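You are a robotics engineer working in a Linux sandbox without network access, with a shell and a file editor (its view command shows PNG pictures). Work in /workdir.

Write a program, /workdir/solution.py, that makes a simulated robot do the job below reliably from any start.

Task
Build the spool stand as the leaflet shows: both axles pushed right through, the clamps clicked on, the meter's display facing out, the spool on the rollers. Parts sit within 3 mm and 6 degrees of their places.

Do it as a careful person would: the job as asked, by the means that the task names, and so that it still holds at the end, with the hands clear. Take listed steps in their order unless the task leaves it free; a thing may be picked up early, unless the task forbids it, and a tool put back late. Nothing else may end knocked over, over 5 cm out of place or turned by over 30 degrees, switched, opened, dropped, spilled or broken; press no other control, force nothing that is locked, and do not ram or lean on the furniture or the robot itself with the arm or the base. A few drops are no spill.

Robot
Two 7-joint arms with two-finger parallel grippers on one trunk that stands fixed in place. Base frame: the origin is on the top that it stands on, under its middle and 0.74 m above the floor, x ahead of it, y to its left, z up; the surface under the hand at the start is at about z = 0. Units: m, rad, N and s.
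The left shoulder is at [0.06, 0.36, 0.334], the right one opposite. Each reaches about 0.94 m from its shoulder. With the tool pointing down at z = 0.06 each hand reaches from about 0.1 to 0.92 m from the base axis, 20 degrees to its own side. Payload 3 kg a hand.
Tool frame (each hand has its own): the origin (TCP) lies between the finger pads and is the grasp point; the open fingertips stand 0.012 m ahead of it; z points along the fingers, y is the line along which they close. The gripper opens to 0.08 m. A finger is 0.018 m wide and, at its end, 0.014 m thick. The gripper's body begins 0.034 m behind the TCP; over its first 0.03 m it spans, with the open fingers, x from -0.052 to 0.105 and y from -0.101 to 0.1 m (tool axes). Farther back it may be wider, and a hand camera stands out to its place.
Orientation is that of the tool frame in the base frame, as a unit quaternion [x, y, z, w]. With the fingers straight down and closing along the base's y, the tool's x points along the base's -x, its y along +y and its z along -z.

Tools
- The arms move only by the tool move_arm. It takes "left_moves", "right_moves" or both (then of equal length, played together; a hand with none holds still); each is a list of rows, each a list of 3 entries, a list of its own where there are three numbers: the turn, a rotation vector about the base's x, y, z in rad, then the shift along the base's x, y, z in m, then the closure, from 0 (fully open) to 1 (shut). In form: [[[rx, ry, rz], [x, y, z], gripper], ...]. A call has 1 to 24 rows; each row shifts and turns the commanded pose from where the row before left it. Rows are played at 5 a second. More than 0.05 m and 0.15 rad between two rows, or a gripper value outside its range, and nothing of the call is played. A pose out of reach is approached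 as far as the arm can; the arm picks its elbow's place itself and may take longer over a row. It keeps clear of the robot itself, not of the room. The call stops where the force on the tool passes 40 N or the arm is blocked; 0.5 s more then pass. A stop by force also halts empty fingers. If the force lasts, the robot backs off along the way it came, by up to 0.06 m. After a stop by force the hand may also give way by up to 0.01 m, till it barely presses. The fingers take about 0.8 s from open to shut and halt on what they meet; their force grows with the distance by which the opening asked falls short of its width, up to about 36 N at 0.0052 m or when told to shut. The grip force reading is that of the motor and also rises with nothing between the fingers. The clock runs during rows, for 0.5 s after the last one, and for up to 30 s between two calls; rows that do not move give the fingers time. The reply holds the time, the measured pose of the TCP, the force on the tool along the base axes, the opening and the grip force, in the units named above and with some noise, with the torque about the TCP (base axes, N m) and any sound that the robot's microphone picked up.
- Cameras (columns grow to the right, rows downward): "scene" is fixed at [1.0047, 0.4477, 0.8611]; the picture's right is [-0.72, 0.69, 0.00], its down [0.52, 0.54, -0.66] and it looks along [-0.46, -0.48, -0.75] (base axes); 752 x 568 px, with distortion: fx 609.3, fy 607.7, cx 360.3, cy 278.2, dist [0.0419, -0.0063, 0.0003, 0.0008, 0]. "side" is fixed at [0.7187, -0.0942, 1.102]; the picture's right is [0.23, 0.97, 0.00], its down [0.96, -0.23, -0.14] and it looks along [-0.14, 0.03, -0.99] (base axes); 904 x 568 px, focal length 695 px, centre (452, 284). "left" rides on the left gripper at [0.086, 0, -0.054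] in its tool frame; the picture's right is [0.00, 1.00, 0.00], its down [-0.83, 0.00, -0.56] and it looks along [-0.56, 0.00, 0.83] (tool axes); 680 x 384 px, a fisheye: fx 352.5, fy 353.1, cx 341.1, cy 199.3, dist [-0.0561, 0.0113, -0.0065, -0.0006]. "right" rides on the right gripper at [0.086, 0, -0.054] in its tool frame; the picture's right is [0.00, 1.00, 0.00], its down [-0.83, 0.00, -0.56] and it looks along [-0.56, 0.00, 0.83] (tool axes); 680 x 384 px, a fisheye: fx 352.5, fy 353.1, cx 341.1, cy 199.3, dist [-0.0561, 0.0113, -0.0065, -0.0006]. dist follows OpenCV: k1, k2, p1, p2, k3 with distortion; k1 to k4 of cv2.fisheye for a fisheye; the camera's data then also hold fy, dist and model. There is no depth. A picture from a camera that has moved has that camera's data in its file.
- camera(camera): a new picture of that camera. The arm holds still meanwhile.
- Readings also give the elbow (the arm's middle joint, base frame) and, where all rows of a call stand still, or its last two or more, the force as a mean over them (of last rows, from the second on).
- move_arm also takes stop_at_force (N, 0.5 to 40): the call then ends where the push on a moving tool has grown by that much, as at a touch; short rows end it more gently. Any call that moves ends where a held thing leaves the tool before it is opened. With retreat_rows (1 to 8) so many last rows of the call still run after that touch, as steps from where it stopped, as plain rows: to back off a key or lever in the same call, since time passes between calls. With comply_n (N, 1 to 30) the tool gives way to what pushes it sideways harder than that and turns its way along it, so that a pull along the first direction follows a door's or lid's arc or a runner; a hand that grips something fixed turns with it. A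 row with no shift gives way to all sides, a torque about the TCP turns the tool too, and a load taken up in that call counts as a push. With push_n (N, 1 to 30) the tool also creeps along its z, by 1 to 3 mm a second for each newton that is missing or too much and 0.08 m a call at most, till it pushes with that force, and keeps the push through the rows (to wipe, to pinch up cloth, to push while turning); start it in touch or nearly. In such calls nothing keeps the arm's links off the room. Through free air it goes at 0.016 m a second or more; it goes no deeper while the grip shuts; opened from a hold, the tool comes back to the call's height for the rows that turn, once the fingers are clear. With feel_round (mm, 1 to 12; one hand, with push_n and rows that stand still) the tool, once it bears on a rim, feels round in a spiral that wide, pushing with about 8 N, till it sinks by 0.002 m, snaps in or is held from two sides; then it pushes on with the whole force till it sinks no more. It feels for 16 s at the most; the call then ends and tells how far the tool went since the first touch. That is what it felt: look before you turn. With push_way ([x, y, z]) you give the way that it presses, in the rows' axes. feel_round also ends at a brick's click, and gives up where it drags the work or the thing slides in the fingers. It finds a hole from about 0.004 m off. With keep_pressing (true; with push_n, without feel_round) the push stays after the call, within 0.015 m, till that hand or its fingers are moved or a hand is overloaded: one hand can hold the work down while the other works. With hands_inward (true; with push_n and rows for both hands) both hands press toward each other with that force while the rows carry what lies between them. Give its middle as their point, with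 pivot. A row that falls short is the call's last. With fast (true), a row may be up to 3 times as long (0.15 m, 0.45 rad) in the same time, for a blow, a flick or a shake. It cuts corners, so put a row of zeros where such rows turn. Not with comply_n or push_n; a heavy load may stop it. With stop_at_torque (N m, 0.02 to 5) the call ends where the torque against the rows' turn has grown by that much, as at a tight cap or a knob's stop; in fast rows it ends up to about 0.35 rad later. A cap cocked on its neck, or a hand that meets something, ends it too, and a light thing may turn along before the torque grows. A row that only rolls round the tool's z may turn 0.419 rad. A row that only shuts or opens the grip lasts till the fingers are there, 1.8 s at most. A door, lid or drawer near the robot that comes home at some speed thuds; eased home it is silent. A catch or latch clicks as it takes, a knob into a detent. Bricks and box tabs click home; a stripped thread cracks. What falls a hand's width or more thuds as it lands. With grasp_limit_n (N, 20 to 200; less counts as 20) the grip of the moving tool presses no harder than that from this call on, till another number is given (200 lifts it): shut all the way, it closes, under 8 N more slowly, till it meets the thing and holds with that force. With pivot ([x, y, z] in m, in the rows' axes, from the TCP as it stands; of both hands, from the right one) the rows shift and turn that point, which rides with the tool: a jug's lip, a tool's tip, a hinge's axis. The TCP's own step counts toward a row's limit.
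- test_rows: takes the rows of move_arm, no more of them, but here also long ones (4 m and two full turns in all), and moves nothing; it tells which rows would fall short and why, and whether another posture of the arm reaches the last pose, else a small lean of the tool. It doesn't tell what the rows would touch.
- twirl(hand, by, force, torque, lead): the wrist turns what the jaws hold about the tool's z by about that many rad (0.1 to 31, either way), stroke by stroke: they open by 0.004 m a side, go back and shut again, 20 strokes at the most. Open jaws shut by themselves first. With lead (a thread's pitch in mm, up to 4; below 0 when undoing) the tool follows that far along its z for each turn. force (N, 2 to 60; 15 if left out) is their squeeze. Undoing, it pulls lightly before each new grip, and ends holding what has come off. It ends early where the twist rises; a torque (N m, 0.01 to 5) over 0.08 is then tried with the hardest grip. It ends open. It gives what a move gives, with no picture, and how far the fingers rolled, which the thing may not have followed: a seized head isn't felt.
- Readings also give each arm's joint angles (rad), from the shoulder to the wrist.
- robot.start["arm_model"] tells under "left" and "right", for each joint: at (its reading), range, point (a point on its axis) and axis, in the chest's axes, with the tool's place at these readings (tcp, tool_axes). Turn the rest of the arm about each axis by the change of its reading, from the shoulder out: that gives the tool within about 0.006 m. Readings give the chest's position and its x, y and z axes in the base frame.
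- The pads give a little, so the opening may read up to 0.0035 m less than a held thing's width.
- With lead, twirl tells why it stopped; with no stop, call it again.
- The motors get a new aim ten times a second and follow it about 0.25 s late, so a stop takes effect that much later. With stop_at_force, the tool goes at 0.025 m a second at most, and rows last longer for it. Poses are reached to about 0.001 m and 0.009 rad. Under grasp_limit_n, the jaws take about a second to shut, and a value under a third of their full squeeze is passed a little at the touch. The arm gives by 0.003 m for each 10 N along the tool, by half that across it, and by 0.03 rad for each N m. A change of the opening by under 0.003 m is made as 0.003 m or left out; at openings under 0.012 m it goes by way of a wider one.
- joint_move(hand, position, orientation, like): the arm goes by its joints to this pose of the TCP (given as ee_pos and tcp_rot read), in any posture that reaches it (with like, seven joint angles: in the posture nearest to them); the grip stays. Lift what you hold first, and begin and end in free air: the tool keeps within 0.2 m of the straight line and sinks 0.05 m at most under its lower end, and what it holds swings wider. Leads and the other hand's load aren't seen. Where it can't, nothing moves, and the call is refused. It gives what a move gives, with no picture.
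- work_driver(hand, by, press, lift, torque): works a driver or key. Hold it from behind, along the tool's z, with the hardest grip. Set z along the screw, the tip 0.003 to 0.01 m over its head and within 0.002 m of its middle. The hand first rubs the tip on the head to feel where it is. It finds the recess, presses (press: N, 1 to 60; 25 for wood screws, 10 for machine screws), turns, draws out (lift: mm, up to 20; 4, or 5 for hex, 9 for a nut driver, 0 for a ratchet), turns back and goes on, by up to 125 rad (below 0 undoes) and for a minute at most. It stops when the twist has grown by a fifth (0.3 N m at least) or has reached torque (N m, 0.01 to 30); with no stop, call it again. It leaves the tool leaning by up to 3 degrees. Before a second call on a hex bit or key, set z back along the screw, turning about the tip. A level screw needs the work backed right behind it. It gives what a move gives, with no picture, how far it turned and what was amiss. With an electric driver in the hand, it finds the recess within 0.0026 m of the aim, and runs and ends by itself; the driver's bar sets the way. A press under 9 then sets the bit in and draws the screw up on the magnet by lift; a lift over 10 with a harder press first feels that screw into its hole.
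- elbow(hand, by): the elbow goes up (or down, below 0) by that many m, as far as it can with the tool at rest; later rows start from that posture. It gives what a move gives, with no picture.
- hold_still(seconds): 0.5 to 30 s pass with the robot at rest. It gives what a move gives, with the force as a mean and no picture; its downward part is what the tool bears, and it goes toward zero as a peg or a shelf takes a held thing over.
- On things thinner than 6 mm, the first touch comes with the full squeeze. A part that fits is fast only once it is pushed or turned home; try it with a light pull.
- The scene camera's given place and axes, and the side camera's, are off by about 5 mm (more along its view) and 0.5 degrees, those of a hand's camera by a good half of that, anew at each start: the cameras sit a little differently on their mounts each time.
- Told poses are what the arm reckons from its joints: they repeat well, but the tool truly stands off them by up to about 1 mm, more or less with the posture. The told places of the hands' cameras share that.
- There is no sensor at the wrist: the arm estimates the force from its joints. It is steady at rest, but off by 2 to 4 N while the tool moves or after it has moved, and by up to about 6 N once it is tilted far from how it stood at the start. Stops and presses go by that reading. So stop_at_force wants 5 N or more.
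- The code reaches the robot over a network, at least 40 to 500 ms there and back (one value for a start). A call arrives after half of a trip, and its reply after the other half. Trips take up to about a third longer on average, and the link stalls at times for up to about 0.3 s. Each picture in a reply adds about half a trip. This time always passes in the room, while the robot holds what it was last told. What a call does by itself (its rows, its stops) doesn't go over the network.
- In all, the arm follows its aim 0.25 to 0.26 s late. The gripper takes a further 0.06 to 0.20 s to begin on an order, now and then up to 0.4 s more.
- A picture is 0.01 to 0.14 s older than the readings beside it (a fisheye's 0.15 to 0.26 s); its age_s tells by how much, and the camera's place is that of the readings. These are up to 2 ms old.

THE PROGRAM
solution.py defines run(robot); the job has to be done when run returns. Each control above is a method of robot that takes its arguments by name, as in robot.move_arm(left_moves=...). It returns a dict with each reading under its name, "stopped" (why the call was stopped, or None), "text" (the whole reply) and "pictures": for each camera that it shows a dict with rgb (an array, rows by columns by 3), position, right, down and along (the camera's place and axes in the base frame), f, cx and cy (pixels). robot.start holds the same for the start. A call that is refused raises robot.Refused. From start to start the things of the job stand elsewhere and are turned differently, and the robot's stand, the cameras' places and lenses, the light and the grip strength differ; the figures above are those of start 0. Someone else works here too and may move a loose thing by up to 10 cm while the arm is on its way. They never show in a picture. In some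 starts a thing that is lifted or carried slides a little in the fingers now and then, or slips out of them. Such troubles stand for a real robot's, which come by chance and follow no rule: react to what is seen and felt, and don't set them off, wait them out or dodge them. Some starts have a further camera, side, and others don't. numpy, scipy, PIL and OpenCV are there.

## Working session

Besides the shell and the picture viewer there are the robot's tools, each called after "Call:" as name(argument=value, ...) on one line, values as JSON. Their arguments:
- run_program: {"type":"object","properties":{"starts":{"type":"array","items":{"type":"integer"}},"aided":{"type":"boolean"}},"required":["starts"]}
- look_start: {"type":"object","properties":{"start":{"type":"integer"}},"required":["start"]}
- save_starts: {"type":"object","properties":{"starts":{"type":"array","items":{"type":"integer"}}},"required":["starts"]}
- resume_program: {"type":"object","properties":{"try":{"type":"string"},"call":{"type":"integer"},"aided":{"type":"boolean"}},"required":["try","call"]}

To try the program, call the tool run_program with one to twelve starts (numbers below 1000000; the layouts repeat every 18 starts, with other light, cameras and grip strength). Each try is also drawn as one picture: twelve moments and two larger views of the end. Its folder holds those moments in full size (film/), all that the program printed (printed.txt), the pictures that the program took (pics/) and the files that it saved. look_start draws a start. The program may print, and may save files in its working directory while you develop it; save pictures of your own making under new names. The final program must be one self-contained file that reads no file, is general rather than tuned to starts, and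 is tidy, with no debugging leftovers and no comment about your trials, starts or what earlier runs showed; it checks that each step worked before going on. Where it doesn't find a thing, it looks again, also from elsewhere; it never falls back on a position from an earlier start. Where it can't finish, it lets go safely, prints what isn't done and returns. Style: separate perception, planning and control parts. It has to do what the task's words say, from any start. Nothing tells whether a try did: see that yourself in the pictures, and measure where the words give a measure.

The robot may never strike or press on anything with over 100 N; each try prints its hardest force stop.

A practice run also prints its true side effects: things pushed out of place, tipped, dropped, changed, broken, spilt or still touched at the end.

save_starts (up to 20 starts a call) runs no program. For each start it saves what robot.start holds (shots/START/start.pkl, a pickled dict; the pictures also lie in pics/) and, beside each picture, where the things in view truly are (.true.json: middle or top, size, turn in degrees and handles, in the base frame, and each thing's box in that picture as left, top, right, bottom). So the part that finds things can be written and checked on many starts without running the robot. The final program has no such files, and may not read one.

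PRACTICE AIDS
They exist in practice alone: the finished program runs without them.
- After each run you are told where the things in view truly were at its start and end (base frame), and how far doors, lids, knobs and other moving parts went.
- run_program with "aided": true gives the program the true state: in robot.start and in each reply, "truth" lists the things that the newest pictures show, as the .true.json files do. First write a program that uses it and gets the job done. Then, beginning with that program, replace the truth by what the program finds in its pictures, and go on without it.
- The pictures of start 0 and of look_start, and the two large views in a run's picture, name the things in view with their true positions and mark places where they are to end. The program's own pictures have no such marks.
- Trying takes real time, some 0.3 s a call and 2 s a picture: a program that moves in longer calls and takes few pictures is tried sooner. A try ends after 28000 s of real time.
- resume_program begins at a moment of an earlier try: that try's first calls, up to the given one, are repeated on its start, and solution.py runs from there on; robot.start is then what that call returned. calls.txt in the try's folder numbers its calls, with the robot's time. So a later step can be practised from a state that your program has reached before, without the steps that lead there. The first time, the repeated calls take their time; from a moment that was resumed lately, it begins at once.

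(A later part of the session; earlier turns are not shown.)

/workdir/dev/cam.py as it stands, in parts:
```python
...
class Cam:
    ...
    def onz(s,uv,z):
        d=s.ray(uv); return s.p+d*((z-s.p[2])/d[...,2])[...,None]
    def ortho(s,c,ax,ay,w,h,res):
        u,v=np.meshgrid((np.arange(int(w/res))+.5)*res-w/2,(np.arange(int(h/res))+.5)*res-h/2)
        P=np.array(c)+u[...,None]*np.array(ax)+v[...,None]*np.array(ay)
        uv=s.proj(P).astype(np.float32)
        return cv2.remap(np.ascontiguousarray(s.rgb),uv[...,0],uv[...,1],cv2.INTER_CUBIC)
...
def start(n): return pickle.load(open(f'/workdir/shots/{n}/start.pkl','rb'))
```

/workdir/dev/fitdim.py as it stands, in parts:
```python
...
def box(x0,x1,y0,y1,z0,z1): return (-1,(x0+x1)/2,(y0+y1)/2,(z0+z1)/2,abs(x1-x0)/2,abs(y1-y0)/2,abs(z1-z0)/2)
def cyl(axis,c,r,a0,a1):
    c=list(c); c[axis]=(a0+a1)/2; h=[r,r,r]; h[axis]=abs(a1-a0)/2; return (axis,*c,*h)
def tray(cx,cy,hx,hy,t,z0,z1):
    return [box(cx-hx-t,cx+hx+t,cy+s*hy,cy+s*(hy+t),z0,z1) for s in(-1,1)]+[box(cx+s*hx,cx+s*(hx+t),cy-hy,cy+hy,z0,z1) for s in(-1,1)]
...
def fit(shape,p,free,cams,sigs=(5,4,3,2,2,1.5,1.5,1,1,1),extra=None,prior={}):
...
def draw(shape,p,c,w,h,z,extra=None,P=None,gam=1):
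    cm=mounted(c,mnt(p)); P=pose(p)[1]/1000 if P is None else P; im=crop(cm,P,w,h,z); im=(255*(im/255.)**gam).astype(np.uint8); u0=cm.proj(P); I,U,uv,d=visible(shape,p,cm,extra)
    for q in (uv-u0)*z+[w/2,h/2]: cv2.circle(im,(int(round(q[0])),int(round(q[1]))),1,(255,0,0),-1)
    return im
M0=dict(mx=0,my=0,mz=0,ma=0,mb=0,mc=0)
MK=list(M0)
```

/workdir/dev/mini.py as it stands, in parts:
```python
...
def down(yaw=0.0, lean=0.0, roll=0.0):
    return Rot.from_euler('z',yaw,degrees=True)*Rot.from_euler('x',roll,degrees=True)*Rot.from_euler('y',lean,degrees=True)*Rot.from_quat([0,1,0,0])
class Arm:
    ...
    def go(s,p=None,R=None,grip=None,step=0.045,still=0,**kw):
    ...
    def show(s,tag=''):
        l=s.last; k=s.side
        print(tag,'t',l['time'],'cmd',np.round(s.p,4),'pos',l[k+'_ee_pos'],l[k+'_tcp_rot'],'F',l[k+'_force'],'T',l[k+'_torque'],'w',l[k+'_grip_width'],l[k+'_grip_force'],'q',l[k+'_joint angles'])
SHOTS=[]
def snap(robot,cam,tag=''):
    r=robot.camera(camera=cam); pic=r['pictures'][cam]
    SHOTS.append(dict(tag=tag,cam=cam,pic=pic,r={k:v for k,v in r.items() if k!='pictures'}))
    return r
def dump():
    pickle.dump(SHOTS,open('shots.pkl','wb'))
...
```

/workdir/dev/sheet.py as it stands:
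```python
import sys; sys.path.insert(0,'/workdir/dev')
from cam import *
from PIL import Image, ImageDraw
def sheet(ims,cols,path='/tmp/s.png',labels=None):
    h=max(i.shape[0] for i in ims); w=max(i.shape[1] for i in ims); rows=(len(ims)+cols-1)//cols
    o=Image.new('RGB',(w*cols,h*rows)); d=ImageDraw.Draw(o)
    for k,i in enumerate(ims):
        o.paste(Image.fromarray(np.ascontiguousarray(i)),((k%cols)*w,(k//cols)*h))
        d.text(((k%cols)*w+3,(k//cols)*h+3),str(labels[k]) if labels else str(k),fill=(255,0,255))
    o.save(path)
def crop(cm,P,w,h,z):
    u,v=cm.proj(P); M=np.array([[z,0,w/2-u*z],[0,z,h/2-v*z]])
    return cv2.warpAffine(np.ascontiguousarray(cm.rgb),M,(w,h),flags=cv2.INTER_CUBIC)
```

View /tmp/s.png

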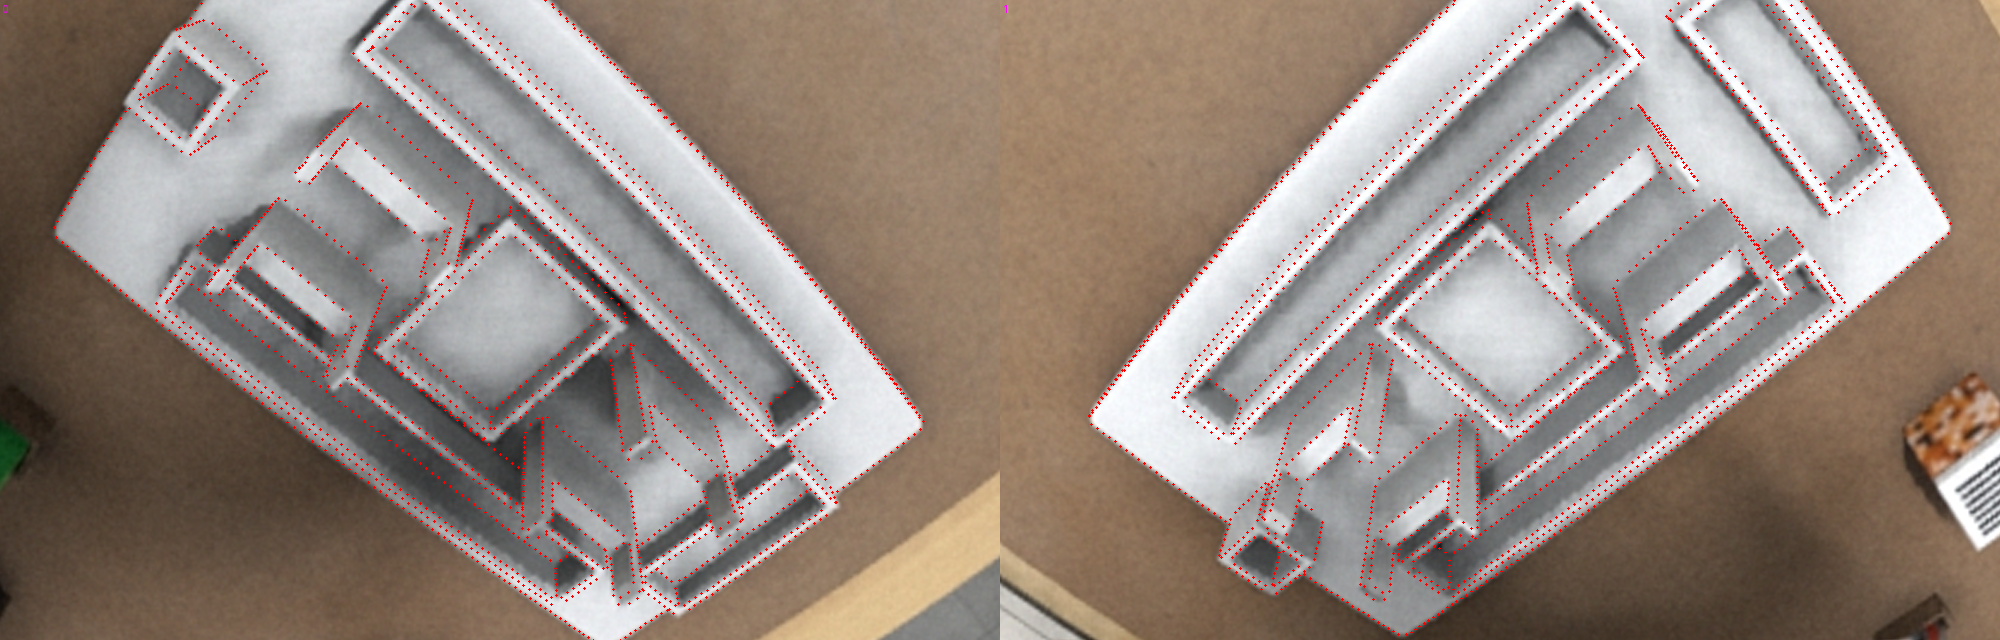

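```bash
cd /workdir; cat > dev/dim_parts.py <<'E'
import sys; sys.path.insert(0,'/workdir/dev')
from fitdim import *
S=pickle.load(open('runs/005_start0/shots.pkl','rb'))
C=[Cam(s['pic']) for s in S]
def cheek(p):
    g=type('P',(),p)
    s=[box(-g.L,g.L,-g.w,g.w,0,g.pf)]
    s+=[box(-g.n,g.n,-g.w,g.w,g.pf,g.nz)]
    for a in(-1,1):
        s+=[box(a*g.n,a*(g.c-g.px),-g.w,g.w,g.pf,g.H),box(a*(g.c+g.px),a*g.L,-g.w,g.w,g.pf,g.H)]
        for b in(-1,1):
            s+=[box(a*(g.c-g.ax),a*(g.c+g.ax),b*g.pw,b*g.w,g.pf,g.az)]+[box(a*g.c+k*g.ax,a*g.c+k*g.px,b*g.pw,b*g.w,g.pf,g.H) for k in(-1,1)]
    return s
p=dict(M0,X=550,Y=-405,Z=8,yaw=0,L=60,w=6,pf=20,n=13,nz=24,c=40,px=11.7,H=37,ax=5.5,pw=4.3,az=28)
ex=lambda p:tray(0,0,61,7,2,0,6)
cs=C[24:29]
p=fit(cheek,p,MK,cs,sigs=(8,6,5,4,3,3),extra=ex)
p=fit(cheek,p,MK+['L','w','n','nz','c','px','H','ax','pw','az'],cs,sigs=(4,3,3,2,2,2,1.5,1.5,1,1,1,1),extra=ex)
m={k:p[k] for k in MK}
ims=[draw(cheek,p,C[i],1000,360,2.8,extra=ex,P=[.55,-.405,.03],gam=.6) for i in (26,28)]
def clamp(p):
    g=type('P',(),p)
    return [box(-g.L,g.L,-g.w,g.w,g.b,g.H),box(-g.m,g.m,-g.w,g.w,g.mz2,g.b),box(-g.t,g.t,-g.tw,g.tw,0,g.mz2)]+[box(a*g.f,a*g.L,-g.w,g.w,g.fz,g.b) for a in(-1,1)]
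p=dict(m,X=395,Y=-405,Z=8,yaw=0,L=60,w=6,b=20,H=28,m=28,mz2=12,t=12,tw=6,f=53,fz=12)
ex=lambda p:tray(0,0,13,7,2,0,6)
p=fit(clamp,p,['X','Y','L','w','b','H','m','mz2','t','tw','f','fz'],C[29:34],sigs=(5,4,3,3,2,2,2,1.5,1.5,1,1,1,1),extra=ex)
ims+=[draw(clamp,p,C[i],1000,360,2.8,extra=ex,P=[.395,-.405,.025],gam=.8) for i in (31,30)]
def roller(p):
    g=type('P',(),p)
    return [cyl(1,(0,0,0),g.r,-g.i,g.i),cyl(1,(0,0,0),g.R,g.i,g.o),cyl(1,(0,0,0),g.R,-g.o,-g.i)]
p=dict(m,X=429,Y=-235,Z=26,yaw=0,r=12,R=16,i=26,o=29)
p=fit(roller,p,['X','Y','Z','r','R','i','o'],C[34:39])
def guide(p):
    g=type('P',(),p)
    return [box(-g.a,g.a,-g.b,g.b,0,g.c),cyl(0,(0,0,g.c),g.r,-g.h,g.h)]
p=dict(m,X=420,Y=-135,Z=8,yaw=0,a=6,b=6,c=68,r=12,h=6)
p=fit(guide,p,['X','Y','a','b','c','r','h'],C[49:54],extra=lambda p:tray(0,0,7,7,2,0,12))
ims+=[np.hstack([draw(guide,p,C[i],500,360,2.5,P=[.42,-.135,.05]) for i in (50,51)])]
def cart(p):
    g=type('P',(),p); return [box(-g.a,g.a,-g.b,g.b,0,g.c)]
p=fit(cart,dict(m,X=570,Y=-135,Z=8,yaw=0,a=14,b=18,c=28),['X','Y','a','b','c'],C[44:49])
def bear(p):
    g=type('P',(),p); return [cyl(1,(0,0,0),g.r,-g.h,g.h)]
p=fit(bear,dict(m,X=589,Y=-265,Z=19,yaw=0,r=11,h=3.5),['X','Y','Z','r','h'],C[39:44],extra=lambda p:tray(0,0,12,4.5,2,-11,-2))
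pb=pickle.load(open('/tmp/pb.pkl','rb')); m={k:pb[k] for k in MK}
def axle(p):
    g=type('P',(),p); return [cyl(1,(0,0,0),g.r,g.a,g.b),cyl(1,(0,0,0),g.R,g.b,g.c)]
p=fit(axle,dict(m,X=594,Y=222,Z=21,yaw=0,r=3.8,R=9,a=-49,b=38.5,c=54.5),['X','Z','r','R','b','c'],C[15:18])
ims+=[draw(axle,p,C[15],1000,360,4.2)]
def spool(p):
    g=type('P',(),p); return [cyl(1,(0,0,0),g.r,-g.i,g.i),cyl(1,(0,0,0),g.R,g.i,g.o),cyl(1,(0,0,0),g.R,-g.o,-g.i)]
p=fit(spool,dict(m,X=410,Y=320,Z=80,yaw=0,r=64,R=70,i=20,o=22),['X','Y','Z','r','R','i','o'],C[21:24])
sheet(ims,2)
E
python3 dev/dim_parts.py
```

```text
n 1560 median res per view [0.94, 0.84, 0.88, 0.62, 1.13]
{'mx': -0.67, 'my': -1.43, 'mz': -0.78, 'ma': -0.53, 'mb': 0.01, 'mc': -0.25}
n 1561 median res per view [0.75, 0.6, 0.33, 0.61, 0.82]
{'mx': 0.69, 'my': -0.21, 'mz': -2.67, 'ma': -0.15, 'mb': -0.5, 'mc': -0.29, 'L': 60.68, 'w': 6.32, 'n': 12.67, 'nz': 23.05, 'c': 40.34, 'px': 11.38, 'H': 37.48, 'ax': 5.46, 'pw': 4.7, 'az': 28.58}
n 1060 median res per view [0.35, 0.27, 0.17, 0.64, 0.35]
{'X': 395.42, 'Y': -405.26, 'L': 60.54, 'w': 5.91, 'b': 21.0, 'H': 28.59, 'm': 27.27, 'mz2': 10.69, 't': 10.34, 'tw': 6.89, 'f': 54.01, 'fz': 11.66}
n 1303 median res per view [0.36, 0.67, 0.46, 0.38, 0.35]
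{'X': 429.38, 'Y': -235.54, 'Z': 26.97, 'r': 12.03, 'R': 15.82, 'i': 25.97, 'o': 29.0}
n 535 median res per view [0.2, 0.56, 0.37, 0.38, 0.29]
{'X': 420.51, 'Y': -135.25, 'a': 5.85, 'b': 5.44, 'c': 69.06, 'r': 11.65, 'h': 5.97}
n 490 median res per view [0.2, 0.84, 0.38, 0.13, 0.59]
{'X': 570.34, 'Y': -135.32, 'a': 14.24, 'b': 18.26, 'c': 28.21}
n 341 median res per view [0.14, 0.6, 0.47, 0.71, 0.59]
{'X': 589.46, 'Y': -265.37, 'Z': 18.0, 'r': 11.56, 'h': 3.54}
n 444 median res per view [0.71, 0.2, 0.25]
{'X': 593.89, 'Z': 21.08, 'r': 2.86, 'R': 7.82, 'b': 36.93, 'c': 52.96}
n 2495 median res per view [0.23, 0.56, 0.3]
{'X': 410.49, 'Y': 318.92, 'Z': 80.02, 'r': 62.32, 'R': 69.49, 'i': 19.38, 'o': 22.03}
```

View /tmp/s.png

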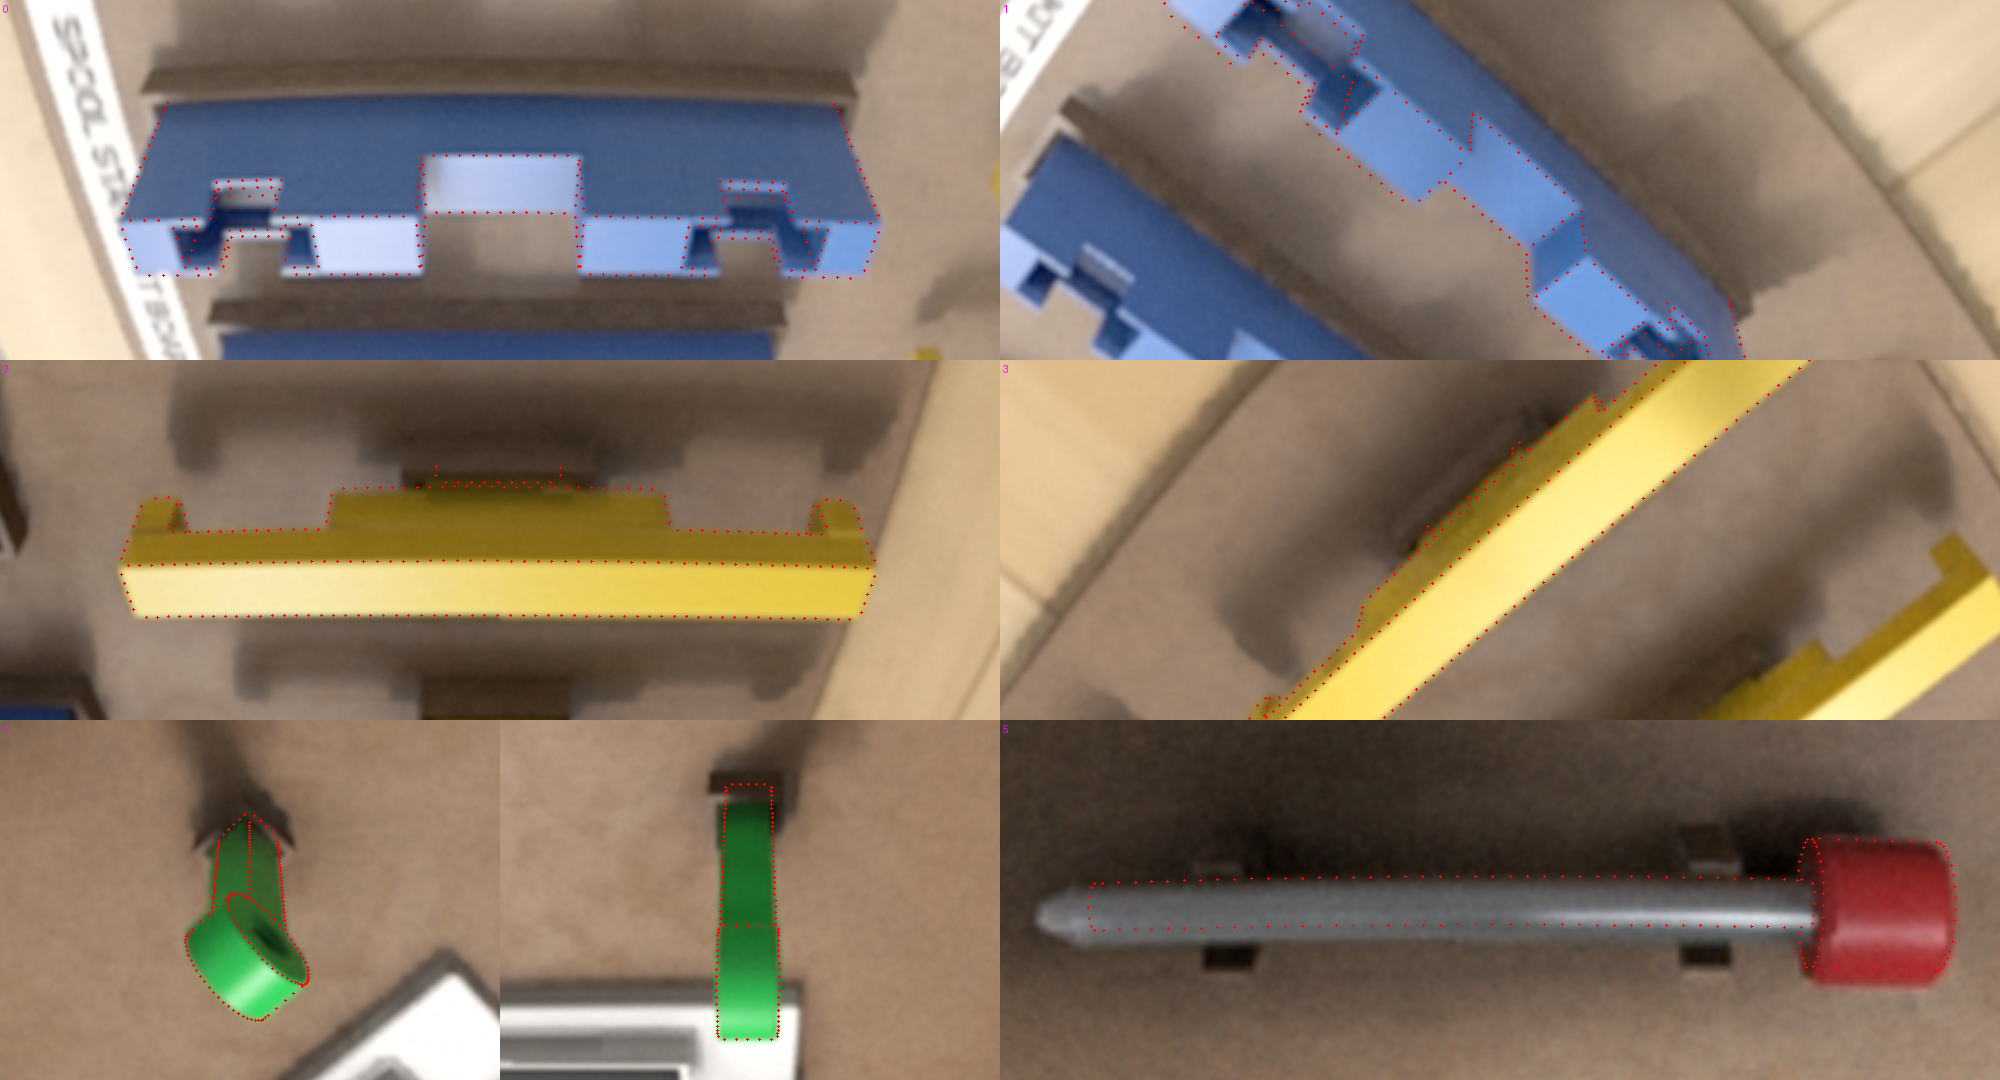

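```bash
cd /workdir
cat dev/mini.py > solution.py; cat >> solution.py <<'E'
def run(robot):
    L=Arm(robot,'left'); R=Arm(robot,'right')
    L.go([0.5,0.15,0.3],down(0))
    for g in (0,0.4,0.7,0.85,1.0):
        L.go([0.45,0.15,0.1],down(-90,0),g,still=6); L.show('g'); snap(robot,'left','fing')
    L.go([0.5,0.12,0.3],down(0),0.5)
    R.go([0.5,-0.3,0.3],down(0))
    for yaw in (0,-45,-90,-135,-179):
        L.go([0.5,0.12,0.3],down(yaw),0.5,still=2)
        R.go([0.5,-0.08,0.3],down(90,-55),still=2); L.show('L'); R.show('R'); snap(robot,'right','hand'); SHOTS[-1]['r']=R.last
    R.go([0.5,-0.2,0.3],down(90,0)); R.show(); print(R.last['right_elbow'])
    R.go([0.5,-0.2,0.3],down(0,0)); R.show(); print(R.last['right_elbow'])
    R.go([0.5,-0.3,0.3],down(-90,-30)); R.show(); print(R.last['right_elbow']); snap(robot,'right','wall')
    R.go([0.35,-0.3,0.35],down(-90,-30)); R.show(); print(R.last['right_elbow']); snap(robot,'right','wall')
    R.go([0.6,-0.3,0.35],down(-90,-30)); R.show(); print(R.last['right_elbow']); snap(robot,'right','wall')
    R.go([0.5,-0.3,0.3],down(0,0)); R.show(); print(R.last['right_elbow'])
    for i in range(3):
        R.go([0.5,-0.3,0.3],down(0,0),still=10); print(R.last['right_elbow'])
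    L.go(None,down(-90)); L.go(None,down(0)); L.go([0.5,0.1,0.15],down(90)); L.show(); print(L.last['left_elbow'])
    print(robot.test_rows(left_moves=[[[0,0,1.0],[0,0,0],0]]))
    L.go([0.5,0.1,0.15],down(0)); L.show(); print(L.last['left_elbow'])
    r=robot.joint_move(hand='left',position=[0.5,0.2,0.3],orientation=[0,1,0,0],like=robot.start['left_joint angles']); print(r['text'])
    dump()
E
```

```text
(no output)
```

Call:
run_program(starts=[0], aided=true)

```text
start 0: the program ran to its end; ended at 96 s after 46 calls; force stops 0; side effects: none; picture: runs/006_start0/film.png
truly, at the start (base frame, m): side cheek middle [0.55, -0.405, 0.027], turned 90.0 degrees; side cheek middle [0.55, -0.343, 0.027], turned 90.0 degrees; red bearing middle [0.589, -0.265, 0.019], turned 0.0 degrees; red bearing middle [0.589, -0.205, 0.019], turned 0.0 degrees; red bearing middle [0.519, -0.265, 0.019], turned 0.0 degrees; red bearing middle [0.519, -0.205, 0.019], turned 0.0 degrees; flanged roller middle [0.429, -0.235, 0.026], turned 0.0 degrees; knobbed axle middle [0.594, 0.222, 0.021], turned 0.0 degrees; flanged roller middle [0.359, -0.235, 0.026], turned 0.0 degrees; knobbed axle middle [0.534, 0.222, 0.021], turned 0.0 degrees; desiccant cartridge middle [0.57, -0.135, 0.022], turned 90.0 degrees; humidity meter middle [0.553, 0.408, 0.024], turned 125.0 degrees; filament guide middle [0.42, -0.135, 0.048], turned 90.0 degrees; sample spool middle [0.41, 0.32, 0.08], turned -142.0 degrees; bearing clamp middle [0.395, -0.405, 0.022], turned 90.0 degrees; bearing clamp middle [0.395, -0.343, 0.022], turned 90.0 degrees
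truly, at the end (base frame, m): side cheek middle [0.55, -0.405, 0.027], turned 90.0 degrees; side cheek middle [0.55, -0.343, 0.027], turned 90.0 degrees; red bearing middle [0.589, -0.265, 0.019], turned 0.0 degrees; red bearing middle [0.589, -0.205, 0.019], turned 0.0 degrees; red bearing middle [0.519, -0.265, 0.019], turned 0.0 degrees; red bearing middle [0.519, -0.205, 0.019], turned 0.0 degrees; flanged roller middle [0.429, -0.235, 0.026], turned 0.0 degrees; knobbed axle middle [0.594, 0.222, 0.021], turned 0.0 degrees; flanged roller middle [0.359, -0.235, 0.026], turned 0.0 degrees; knobbed axle middle [0.534, 0.222, 0.021], turned 0.0 degrees; desiccant cartridge middle [0.57, -0.135, 0.022], turned 90.0 degrees; humidity meter middle [0.553, 0.408, 0.024], turned 125.0 degrees; filament guide middle [0.42, -0.135, 0.048], turned 90.0 degrees; sample spool middle [0.41, 0.32, 0.08], turned -142.0 degrees; bearing clamp middle [0.395, -0.405, 0.022], turned 90.0 degrees; bearing clamp middle [0.395, -0.343, 0.022], turned 90.0 degrees
ntre': [0.519, -0.205, 0.019], 'size': [0.022, 0.022, 0.007], 'yaw': 0.0, 'tilt': 90, 'foot_top_z': [0.007, 0.031]}, {'name': 'flanged roller', 'centre': [0.429, -0.235, 0.026], 'size': [0.032, 0.032, 0.058], 'yaw': 0.0, 'tilt': 90, 'foot_top_z': [0.008, 0.044]}, {'name': 'knobbed axle', 'centre': [0.594, 0.222, 0.021], 'size': [0.018, 0.018, 0.109], 'yaw': 0.0, 'tilt': 90, 'foot_top_z': [0.011, 0.031]}, {'name': 'flanged roller', 'centre': [0.359, -0.235, 0.026], 'size': [0.032, 0.032, 0.058], 'yaw': 0.0, 'tilt': 90, 'foot_top_z': [0.008, 0.044]}, {'name': 'knobbed axle', 'centre': [0.534, 0.222, 0.021], 'size': [0.018, 0.018, 0.109], 'yaw': 0.0, 'tilt': 90, 'foot_top_z': [0.011, 0.031]}, {'name': 'desiccant cartridge', 'centre':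 [0.57, -0.135, 0.022], 'size': [0.036, 0.028, 0.028], 'yaw': 90.0, 'tilt': 0, 'foot_top_z': [0.008, 0.036]}, {'name': 'humidity meter', 'centre': [0.553, 0.408, 0.024], 'size': [0.048, 0.014, 0.032], 'yaw': 125.0, 'tilt': 0, 'foot_top_z': [0.008, 0.04]}, {'name': 'filament guide', 'centre': [0.42, -0.135, 0.048], 'size': [0.024, 0.012, 0.08], 'yaw': 90.0, 'tilt': 0, 'foot_top_z': [0.008, 0.088]}, {'name': 'sample spool', 'centre': [0.41, 0.32, 0.08], 'size': [0.14, 0.14, 0.044], 'yaw': -142.0, 'tilt': 90, 'foot_top_z': [0.01, 0.15]}, {'name': 'bearing clamp', 'centre': [0.395, -0.405, 0.022], 'size': [0.012, 0.12, 0.028], 'yaw': 90.0, 'tilt': 0, 'foot_top_z': [0.008, 0.036]}, {'name': 'bearing clamp', 'centre': [0.395, -0.343, 0.022], 'size': [0.012, 0.12, 0.028], 'yaw': 90.0, 'tilt': 0, 'foot_top_z': [0.008, 0.036]}], 'pictures': {}}
 t 93.5 cmd [0.5  0.1  0.15] pos [0.5, 0.0993, 0.1499] [-0.001, 1.0, 0.0, -0.001] F [-1.1, 0.2, 1.6] T [-0.07, 0.02, -0.03] w 0.0402 0.2 q [0.499, 0.188, 0.035, 2.358, -0.01, 0.597, 0.543]
[0.182, 0.29, 0.6291]
time: 95.4
left_ee_pos: [0.4994, 0.2003, 0.3]
left_tcp_rot: [0.002, 1.0, 0.002, 0.0]
left_force: [-1.2, -1.2, 1.5]
left_torque: [0.13, -0.28, -0.1]
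left_grip_width: 0.0402
left_grip_force: 0.0
left_joint angles: [0.553, -0.204, -0.197, 2.382, -0.052, 0.96, 0.387]
left_elbow: [0.081, 0.3658, 0.66]
right_ee_pos: [0.5009, -0.299, 0.2993]
right_tcp_rot: [0.001, 1.0, 0.0, -0.002]
right_force: [0.7, 0.7, -0.5]
right_torque: [-0.06, 0.09, -0.02]
right_grip_width: 0.08
right_grip_force: 0.1
right_joint angles: [-0.173, -0.279, 0.3, 2.45, 0.099, 0.963, 0.061]
right_elbow: [0.0528, -0.334, 0.6601]
chest position: [-0.0, 0.0, 0.334]
chest axes: [[1.0, 0.0001, 0.0], [-0.0001, 1.0, 0.0], [0.0, 0.0, 1.0]]
```

```bash
cd /workdir; cut -c1-420 runs/006_start0/printed.txt | sed -e 's/F \[.*w /w /' -e 's/cmd \[[^]]*\]//' | head -33; cat > /tmp/a.py <<'E'
import sys; sys.path.insert(0,'/workdir/dev')
from sheet import *
S=pickle.load(open('runs/006_start0/shots.pkl','rb'))
sheet([S[i]['pic']['rgb'] for i in (0,2,4,5,6,7,9,10,12)],3)
E
python3 /tmp/a.py
```

```text
g t 6.1  pos [0.4499, 0.1495, 0.0995] [0.707, 0.707, 0.0, -0.001] w 0.08 0.1 q [0.476, 0.169, 0.017, 2.587, -0.009, 0.389, -1.07]
g t 9.5  pos [0.4499, 0.1495, 0.0994] [0.707, 0.707, 0.0, -0.001] w 0.048 0.1 q [0.476, 0.169, 0.017, 2.587, -0.009, 0.389, -1.07]
g t 12.7  pos [0.4499, 0.1495, 0.0994] [0.707, 0.707, 0.0, -0.001] w 0.0242 0.0 q [0.476, 0.169, 0.017, 2.587, -0.009, 0.389, -1.07]
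g t 15.9  pos [0.4499, 0.1495, 0.0994] [0.707, 0.707, 0.0, -0.001] w 0.0121 0.1 q [0.476, 0.169, 0.017, 2.587, -0.009, 0.389, -1.07]
g t 19.1  pos [0.4499, 0.1495, 0.0994] [0.707, 0.707, 0.0, -0.001] w 0.0 28.0 q [0.476, 0.169, 0.017, 2.587, -0.009, 0.389, -1.07]
L t 27.2  pos [0.5003, 0.1198, 0.2998] [0.001, 1.0, -0.001, 0.001] w 0.0402 0.1 q [0.476, -0.101, 0.023, 2.276, 0.003, 0.965, 0.494]
R t 31.8  pos [0.4998, -0.0797, 0.2994] [-0.627, 0.628, 0.325, 0.326] w 0.08 0.1 q [0.473, -0.098, -0.11, 2.417, 1.279, 0.913, -2.107]
L t 34.9  pos [0.5005, 0.1199, 0.2997] [0.383, 0.924, -0.002, 0.0] w 0.0402 0.1 q [0.503, -0.099, -0.005, 2.274, 0.003, 0.967, -0.29]
R t 36.5  pos [0.4998, -0.0797, 0.2994] [-0.627, 0.628, 0.326, 0.326] w 0.08 0.0 q [0.473, -0.098, -0.112, 2.417, 1.279, 0.913, -2.107]
L t 39.7  pos [0.5002, 0.1195, 0.2999] [0.707, 0.708, -0.002, -0.001] w 0.0402 0.0 q [0.531, -0.099, -0.03, 2.271, 0.0, 0.972, -1.07]
R t 41.1  pos [0.4998, -0.0797, 0.2994] [-0.627, 0.628, 0.326, 0.326] w 0.08 0.0 q [0.473, -0.098, -0.112, 2.417, 1.279, 0.913, -2.107]
L t 44.3  pos [0.5003, 0.1196, 0.2998] [0.924, 0.383, -0.002, -0.001] w 0.0402 0.0 q [0.557, -0.098, -0.056, 2.271, -0.007, 0.974, -1.852]
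R t 45.8  pos [0.4998, -0.0797, 0.2994] [-0.627, 0.628, 0.326, 0.326] w 0.08 0.0 q [0.473, -0.098, -0.11, 2.417, 1.279, 0.913, -2.107]
L t 49.0  pos [0.4997, 0.1205, 0.2998] [1.0, 0.009, 0.0, -0.001] w 0.0402 0.0 q [0.583, -0.101, -0.082, 2.274, -0.012, 0.97, -2.616]
R t 50.5  pos [0.4998, -0.0797, 0.2994] [-0.627, 0.628, 0.326, 0.326] w 0.08 0.2 q [0.473, -0.098, -0.11, 2.417, 1.279, 0.913, -2.107]
 t 53.7  pos [0.4997, -0.1998, 0.2997] [-0.707, 0.707, 0.0, -0.001] w 0.08 0.1 q [0.291, -0.199, 0.058, 2.382, 0.012, 0.96, -1.232]
[0.0761, -0.3498, 0.6598]
 t 57.2  pos [0.4998, -0.2, 0.2997] [0.0, 1.0, 0.0, 0.0] w 0.08 0.1 q [0.15, -0.202, 0.194, 2.382, 0.047, 0.96, 0.312]
[0.0729, -0.3419, 0.6601]
 t 60.6  pos [0.5004, -0.2996, 0.2995] [0.683, 0.684, -0.182, 0.181] w 0.08 0.0 q [-0.255, -0.209, 0.553, 2.377, -0.429, 1.134, 2.07]
[0.0739, -0.3189, 0.6581]
 t 63.1  pos [0.3497, -0.2992, 0.3492] [0.682, 0.684, -0.182, 0.184] w 0.08 0.0 q [-0.038, -0.784, 0.469, 2.69, -0.183, 1.332, 1.906]
[-0.109, -0.3159, 0.61]
 t 66.0  pos [0.6007, -0.2994, 0.3499] [0.683, 0.683, -0.183, 0.183] w 0.08 0.1 q [-0.377, 0.068, 0.667, 1.974, -0.559, 1.323, 2.059]
[0.159, -0.3439, 0.6449]
 t 69.9  pos [0.501, -0.2992, 0.299] [-0.001, 1.0, 0.001, -0.001] w 0.08 0.2 q [-0.171, -0.279, 0.298, 2.452, 0.101, 0.962, 0.056]
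[0.0528, -0.334, 0.6601]
[0.0528, -0.334, 0.6601]
[0.0528, -0.334, 0.6601]
[0.0528, -0.334, 0.6601]
 t 89.7  pos [0.5007, 0.0998, 0.1495] [0.71, -0.705, -0.001, 0.002] w 0.0402 0.0 q [0.682, 0.192, -0.147, 2.358, 0.056, 0.597, 2.07]
[0.1771, 0.2812, 0.6289]
{'stopped': None, 'text': "left hand would fall short: row 1 (row 1: the arm would meet the robot's body; short by 0.0 m and 0.227 rad; another posture of the arm reaches the last pose)", 'left hand would fall short': "row 1 (row 1: the arm would meet the robot's body; short by 0.0 m and 0.227 rad; another posture of the arm reaches the last pose)", 'truth': [{'name': 'side cheek', 'centre': [0.55, -0.405, 0.027], 's
```

View /tmp/s.png

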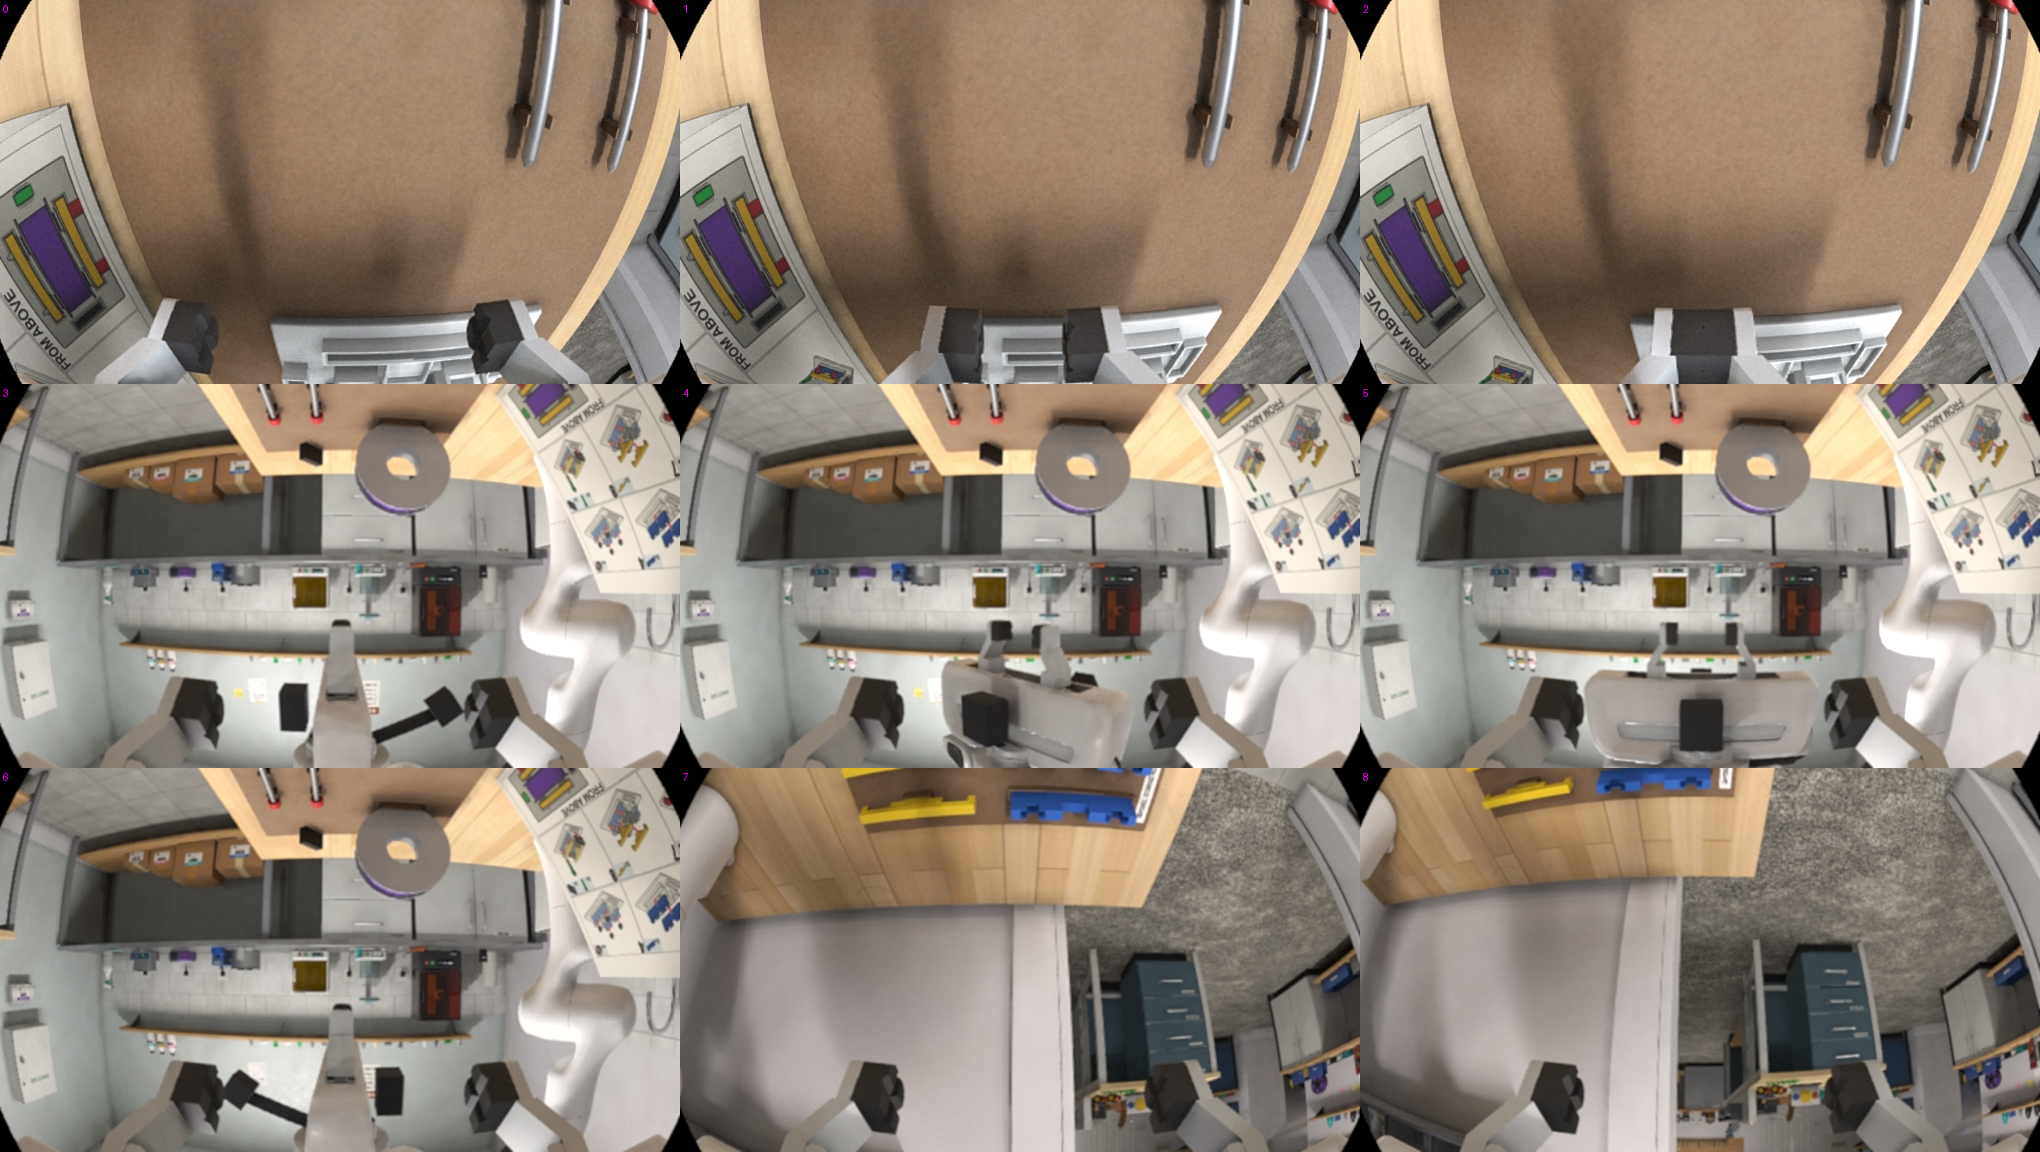

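```bash
cd /workdir; cat > /tmp/a.py <<'E'
import sys; sys.path.insert(0,'/workdir/dev')
from sheet import *
from scipy.spatial.transform import Rotation as Rot
S=pickle.load(open('runs/006_start0/shots.pkl','rb'))
def grid(im,x0,y0,res,step=0.02):
    im=im.copy(); h,w=im.shape[:2]
    for k in range(-20,20):
        u=int((k*step-x0)/res); v=int((k*step-y0)/res)
        if 0<=u<w: im[::4,u]=(255,0,0); cv2.putText(im,str(int(round(k*step*1000))),(u+2,22),0,0.4,(255,0,0))
        if 0<=v<h: im[v,::4]=(255,0,0); cv2.putText(im,str(int(round(k*step*1000))),(2,v-2),0,0.4,(255,0,0))
    return im
ims=[]
for i,ax in ((5,0),(7,1)):
    r=S[i]['r']; p=np.array(r['left_ee_pos']); R=Rot.from_quat(r['left_tcp_rot']).as_matrix(); c=Cam(S[i]['pic'])
    im=c.ortho(p-R[:,2]*0.05,R[:,ax],R[:,2],0.24,0.14,0.0003); ims.append(grid(im,-0.12,-0.12,0.0003))
for i in (1,3):
    c=Cam(S[i]['pic']); p=np.array([0.4499,0.1495,0.0994]); R=Rot.from_quat([.707,.707,0,0]).as_matrix()
    im=c.ortho(p+R[:,0]*0.009,R[:,1],R[:,2],0.1,0.05,0.000125); ims.append(grid(im,-0.05,-0.025,0.000125,0.005))
sheet(ims,2)
c=Cam(S[10]['pic']); print(c.onz((1064-680,906-768),0),c.onz((1143-680,906-768),0),c.onz((720-680,920-768),0),c.onz((1190-680,790-768),0))
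c=Cam(S[5]['pic']); print(c.onz((262,474-384),0),c.onz((540,487-384),0),c.onz((300,451-384),0.008))
E
python3 /tmp/a.py
```

```text
[ 0.5635651  -0.61449714  0.        ] [ 6.85083949e-01 -6.07232138e-01 -5.55111512e-17] [-0.11952239 -0.60234637  0.        ] [ 0.68091358 -0.38621189  0.        ]
[0.68213797 0.57688782 0.        ] [-0.01026561  0.58733533  0.        ] [0.57720124 0.42959108 0.008     ]
```

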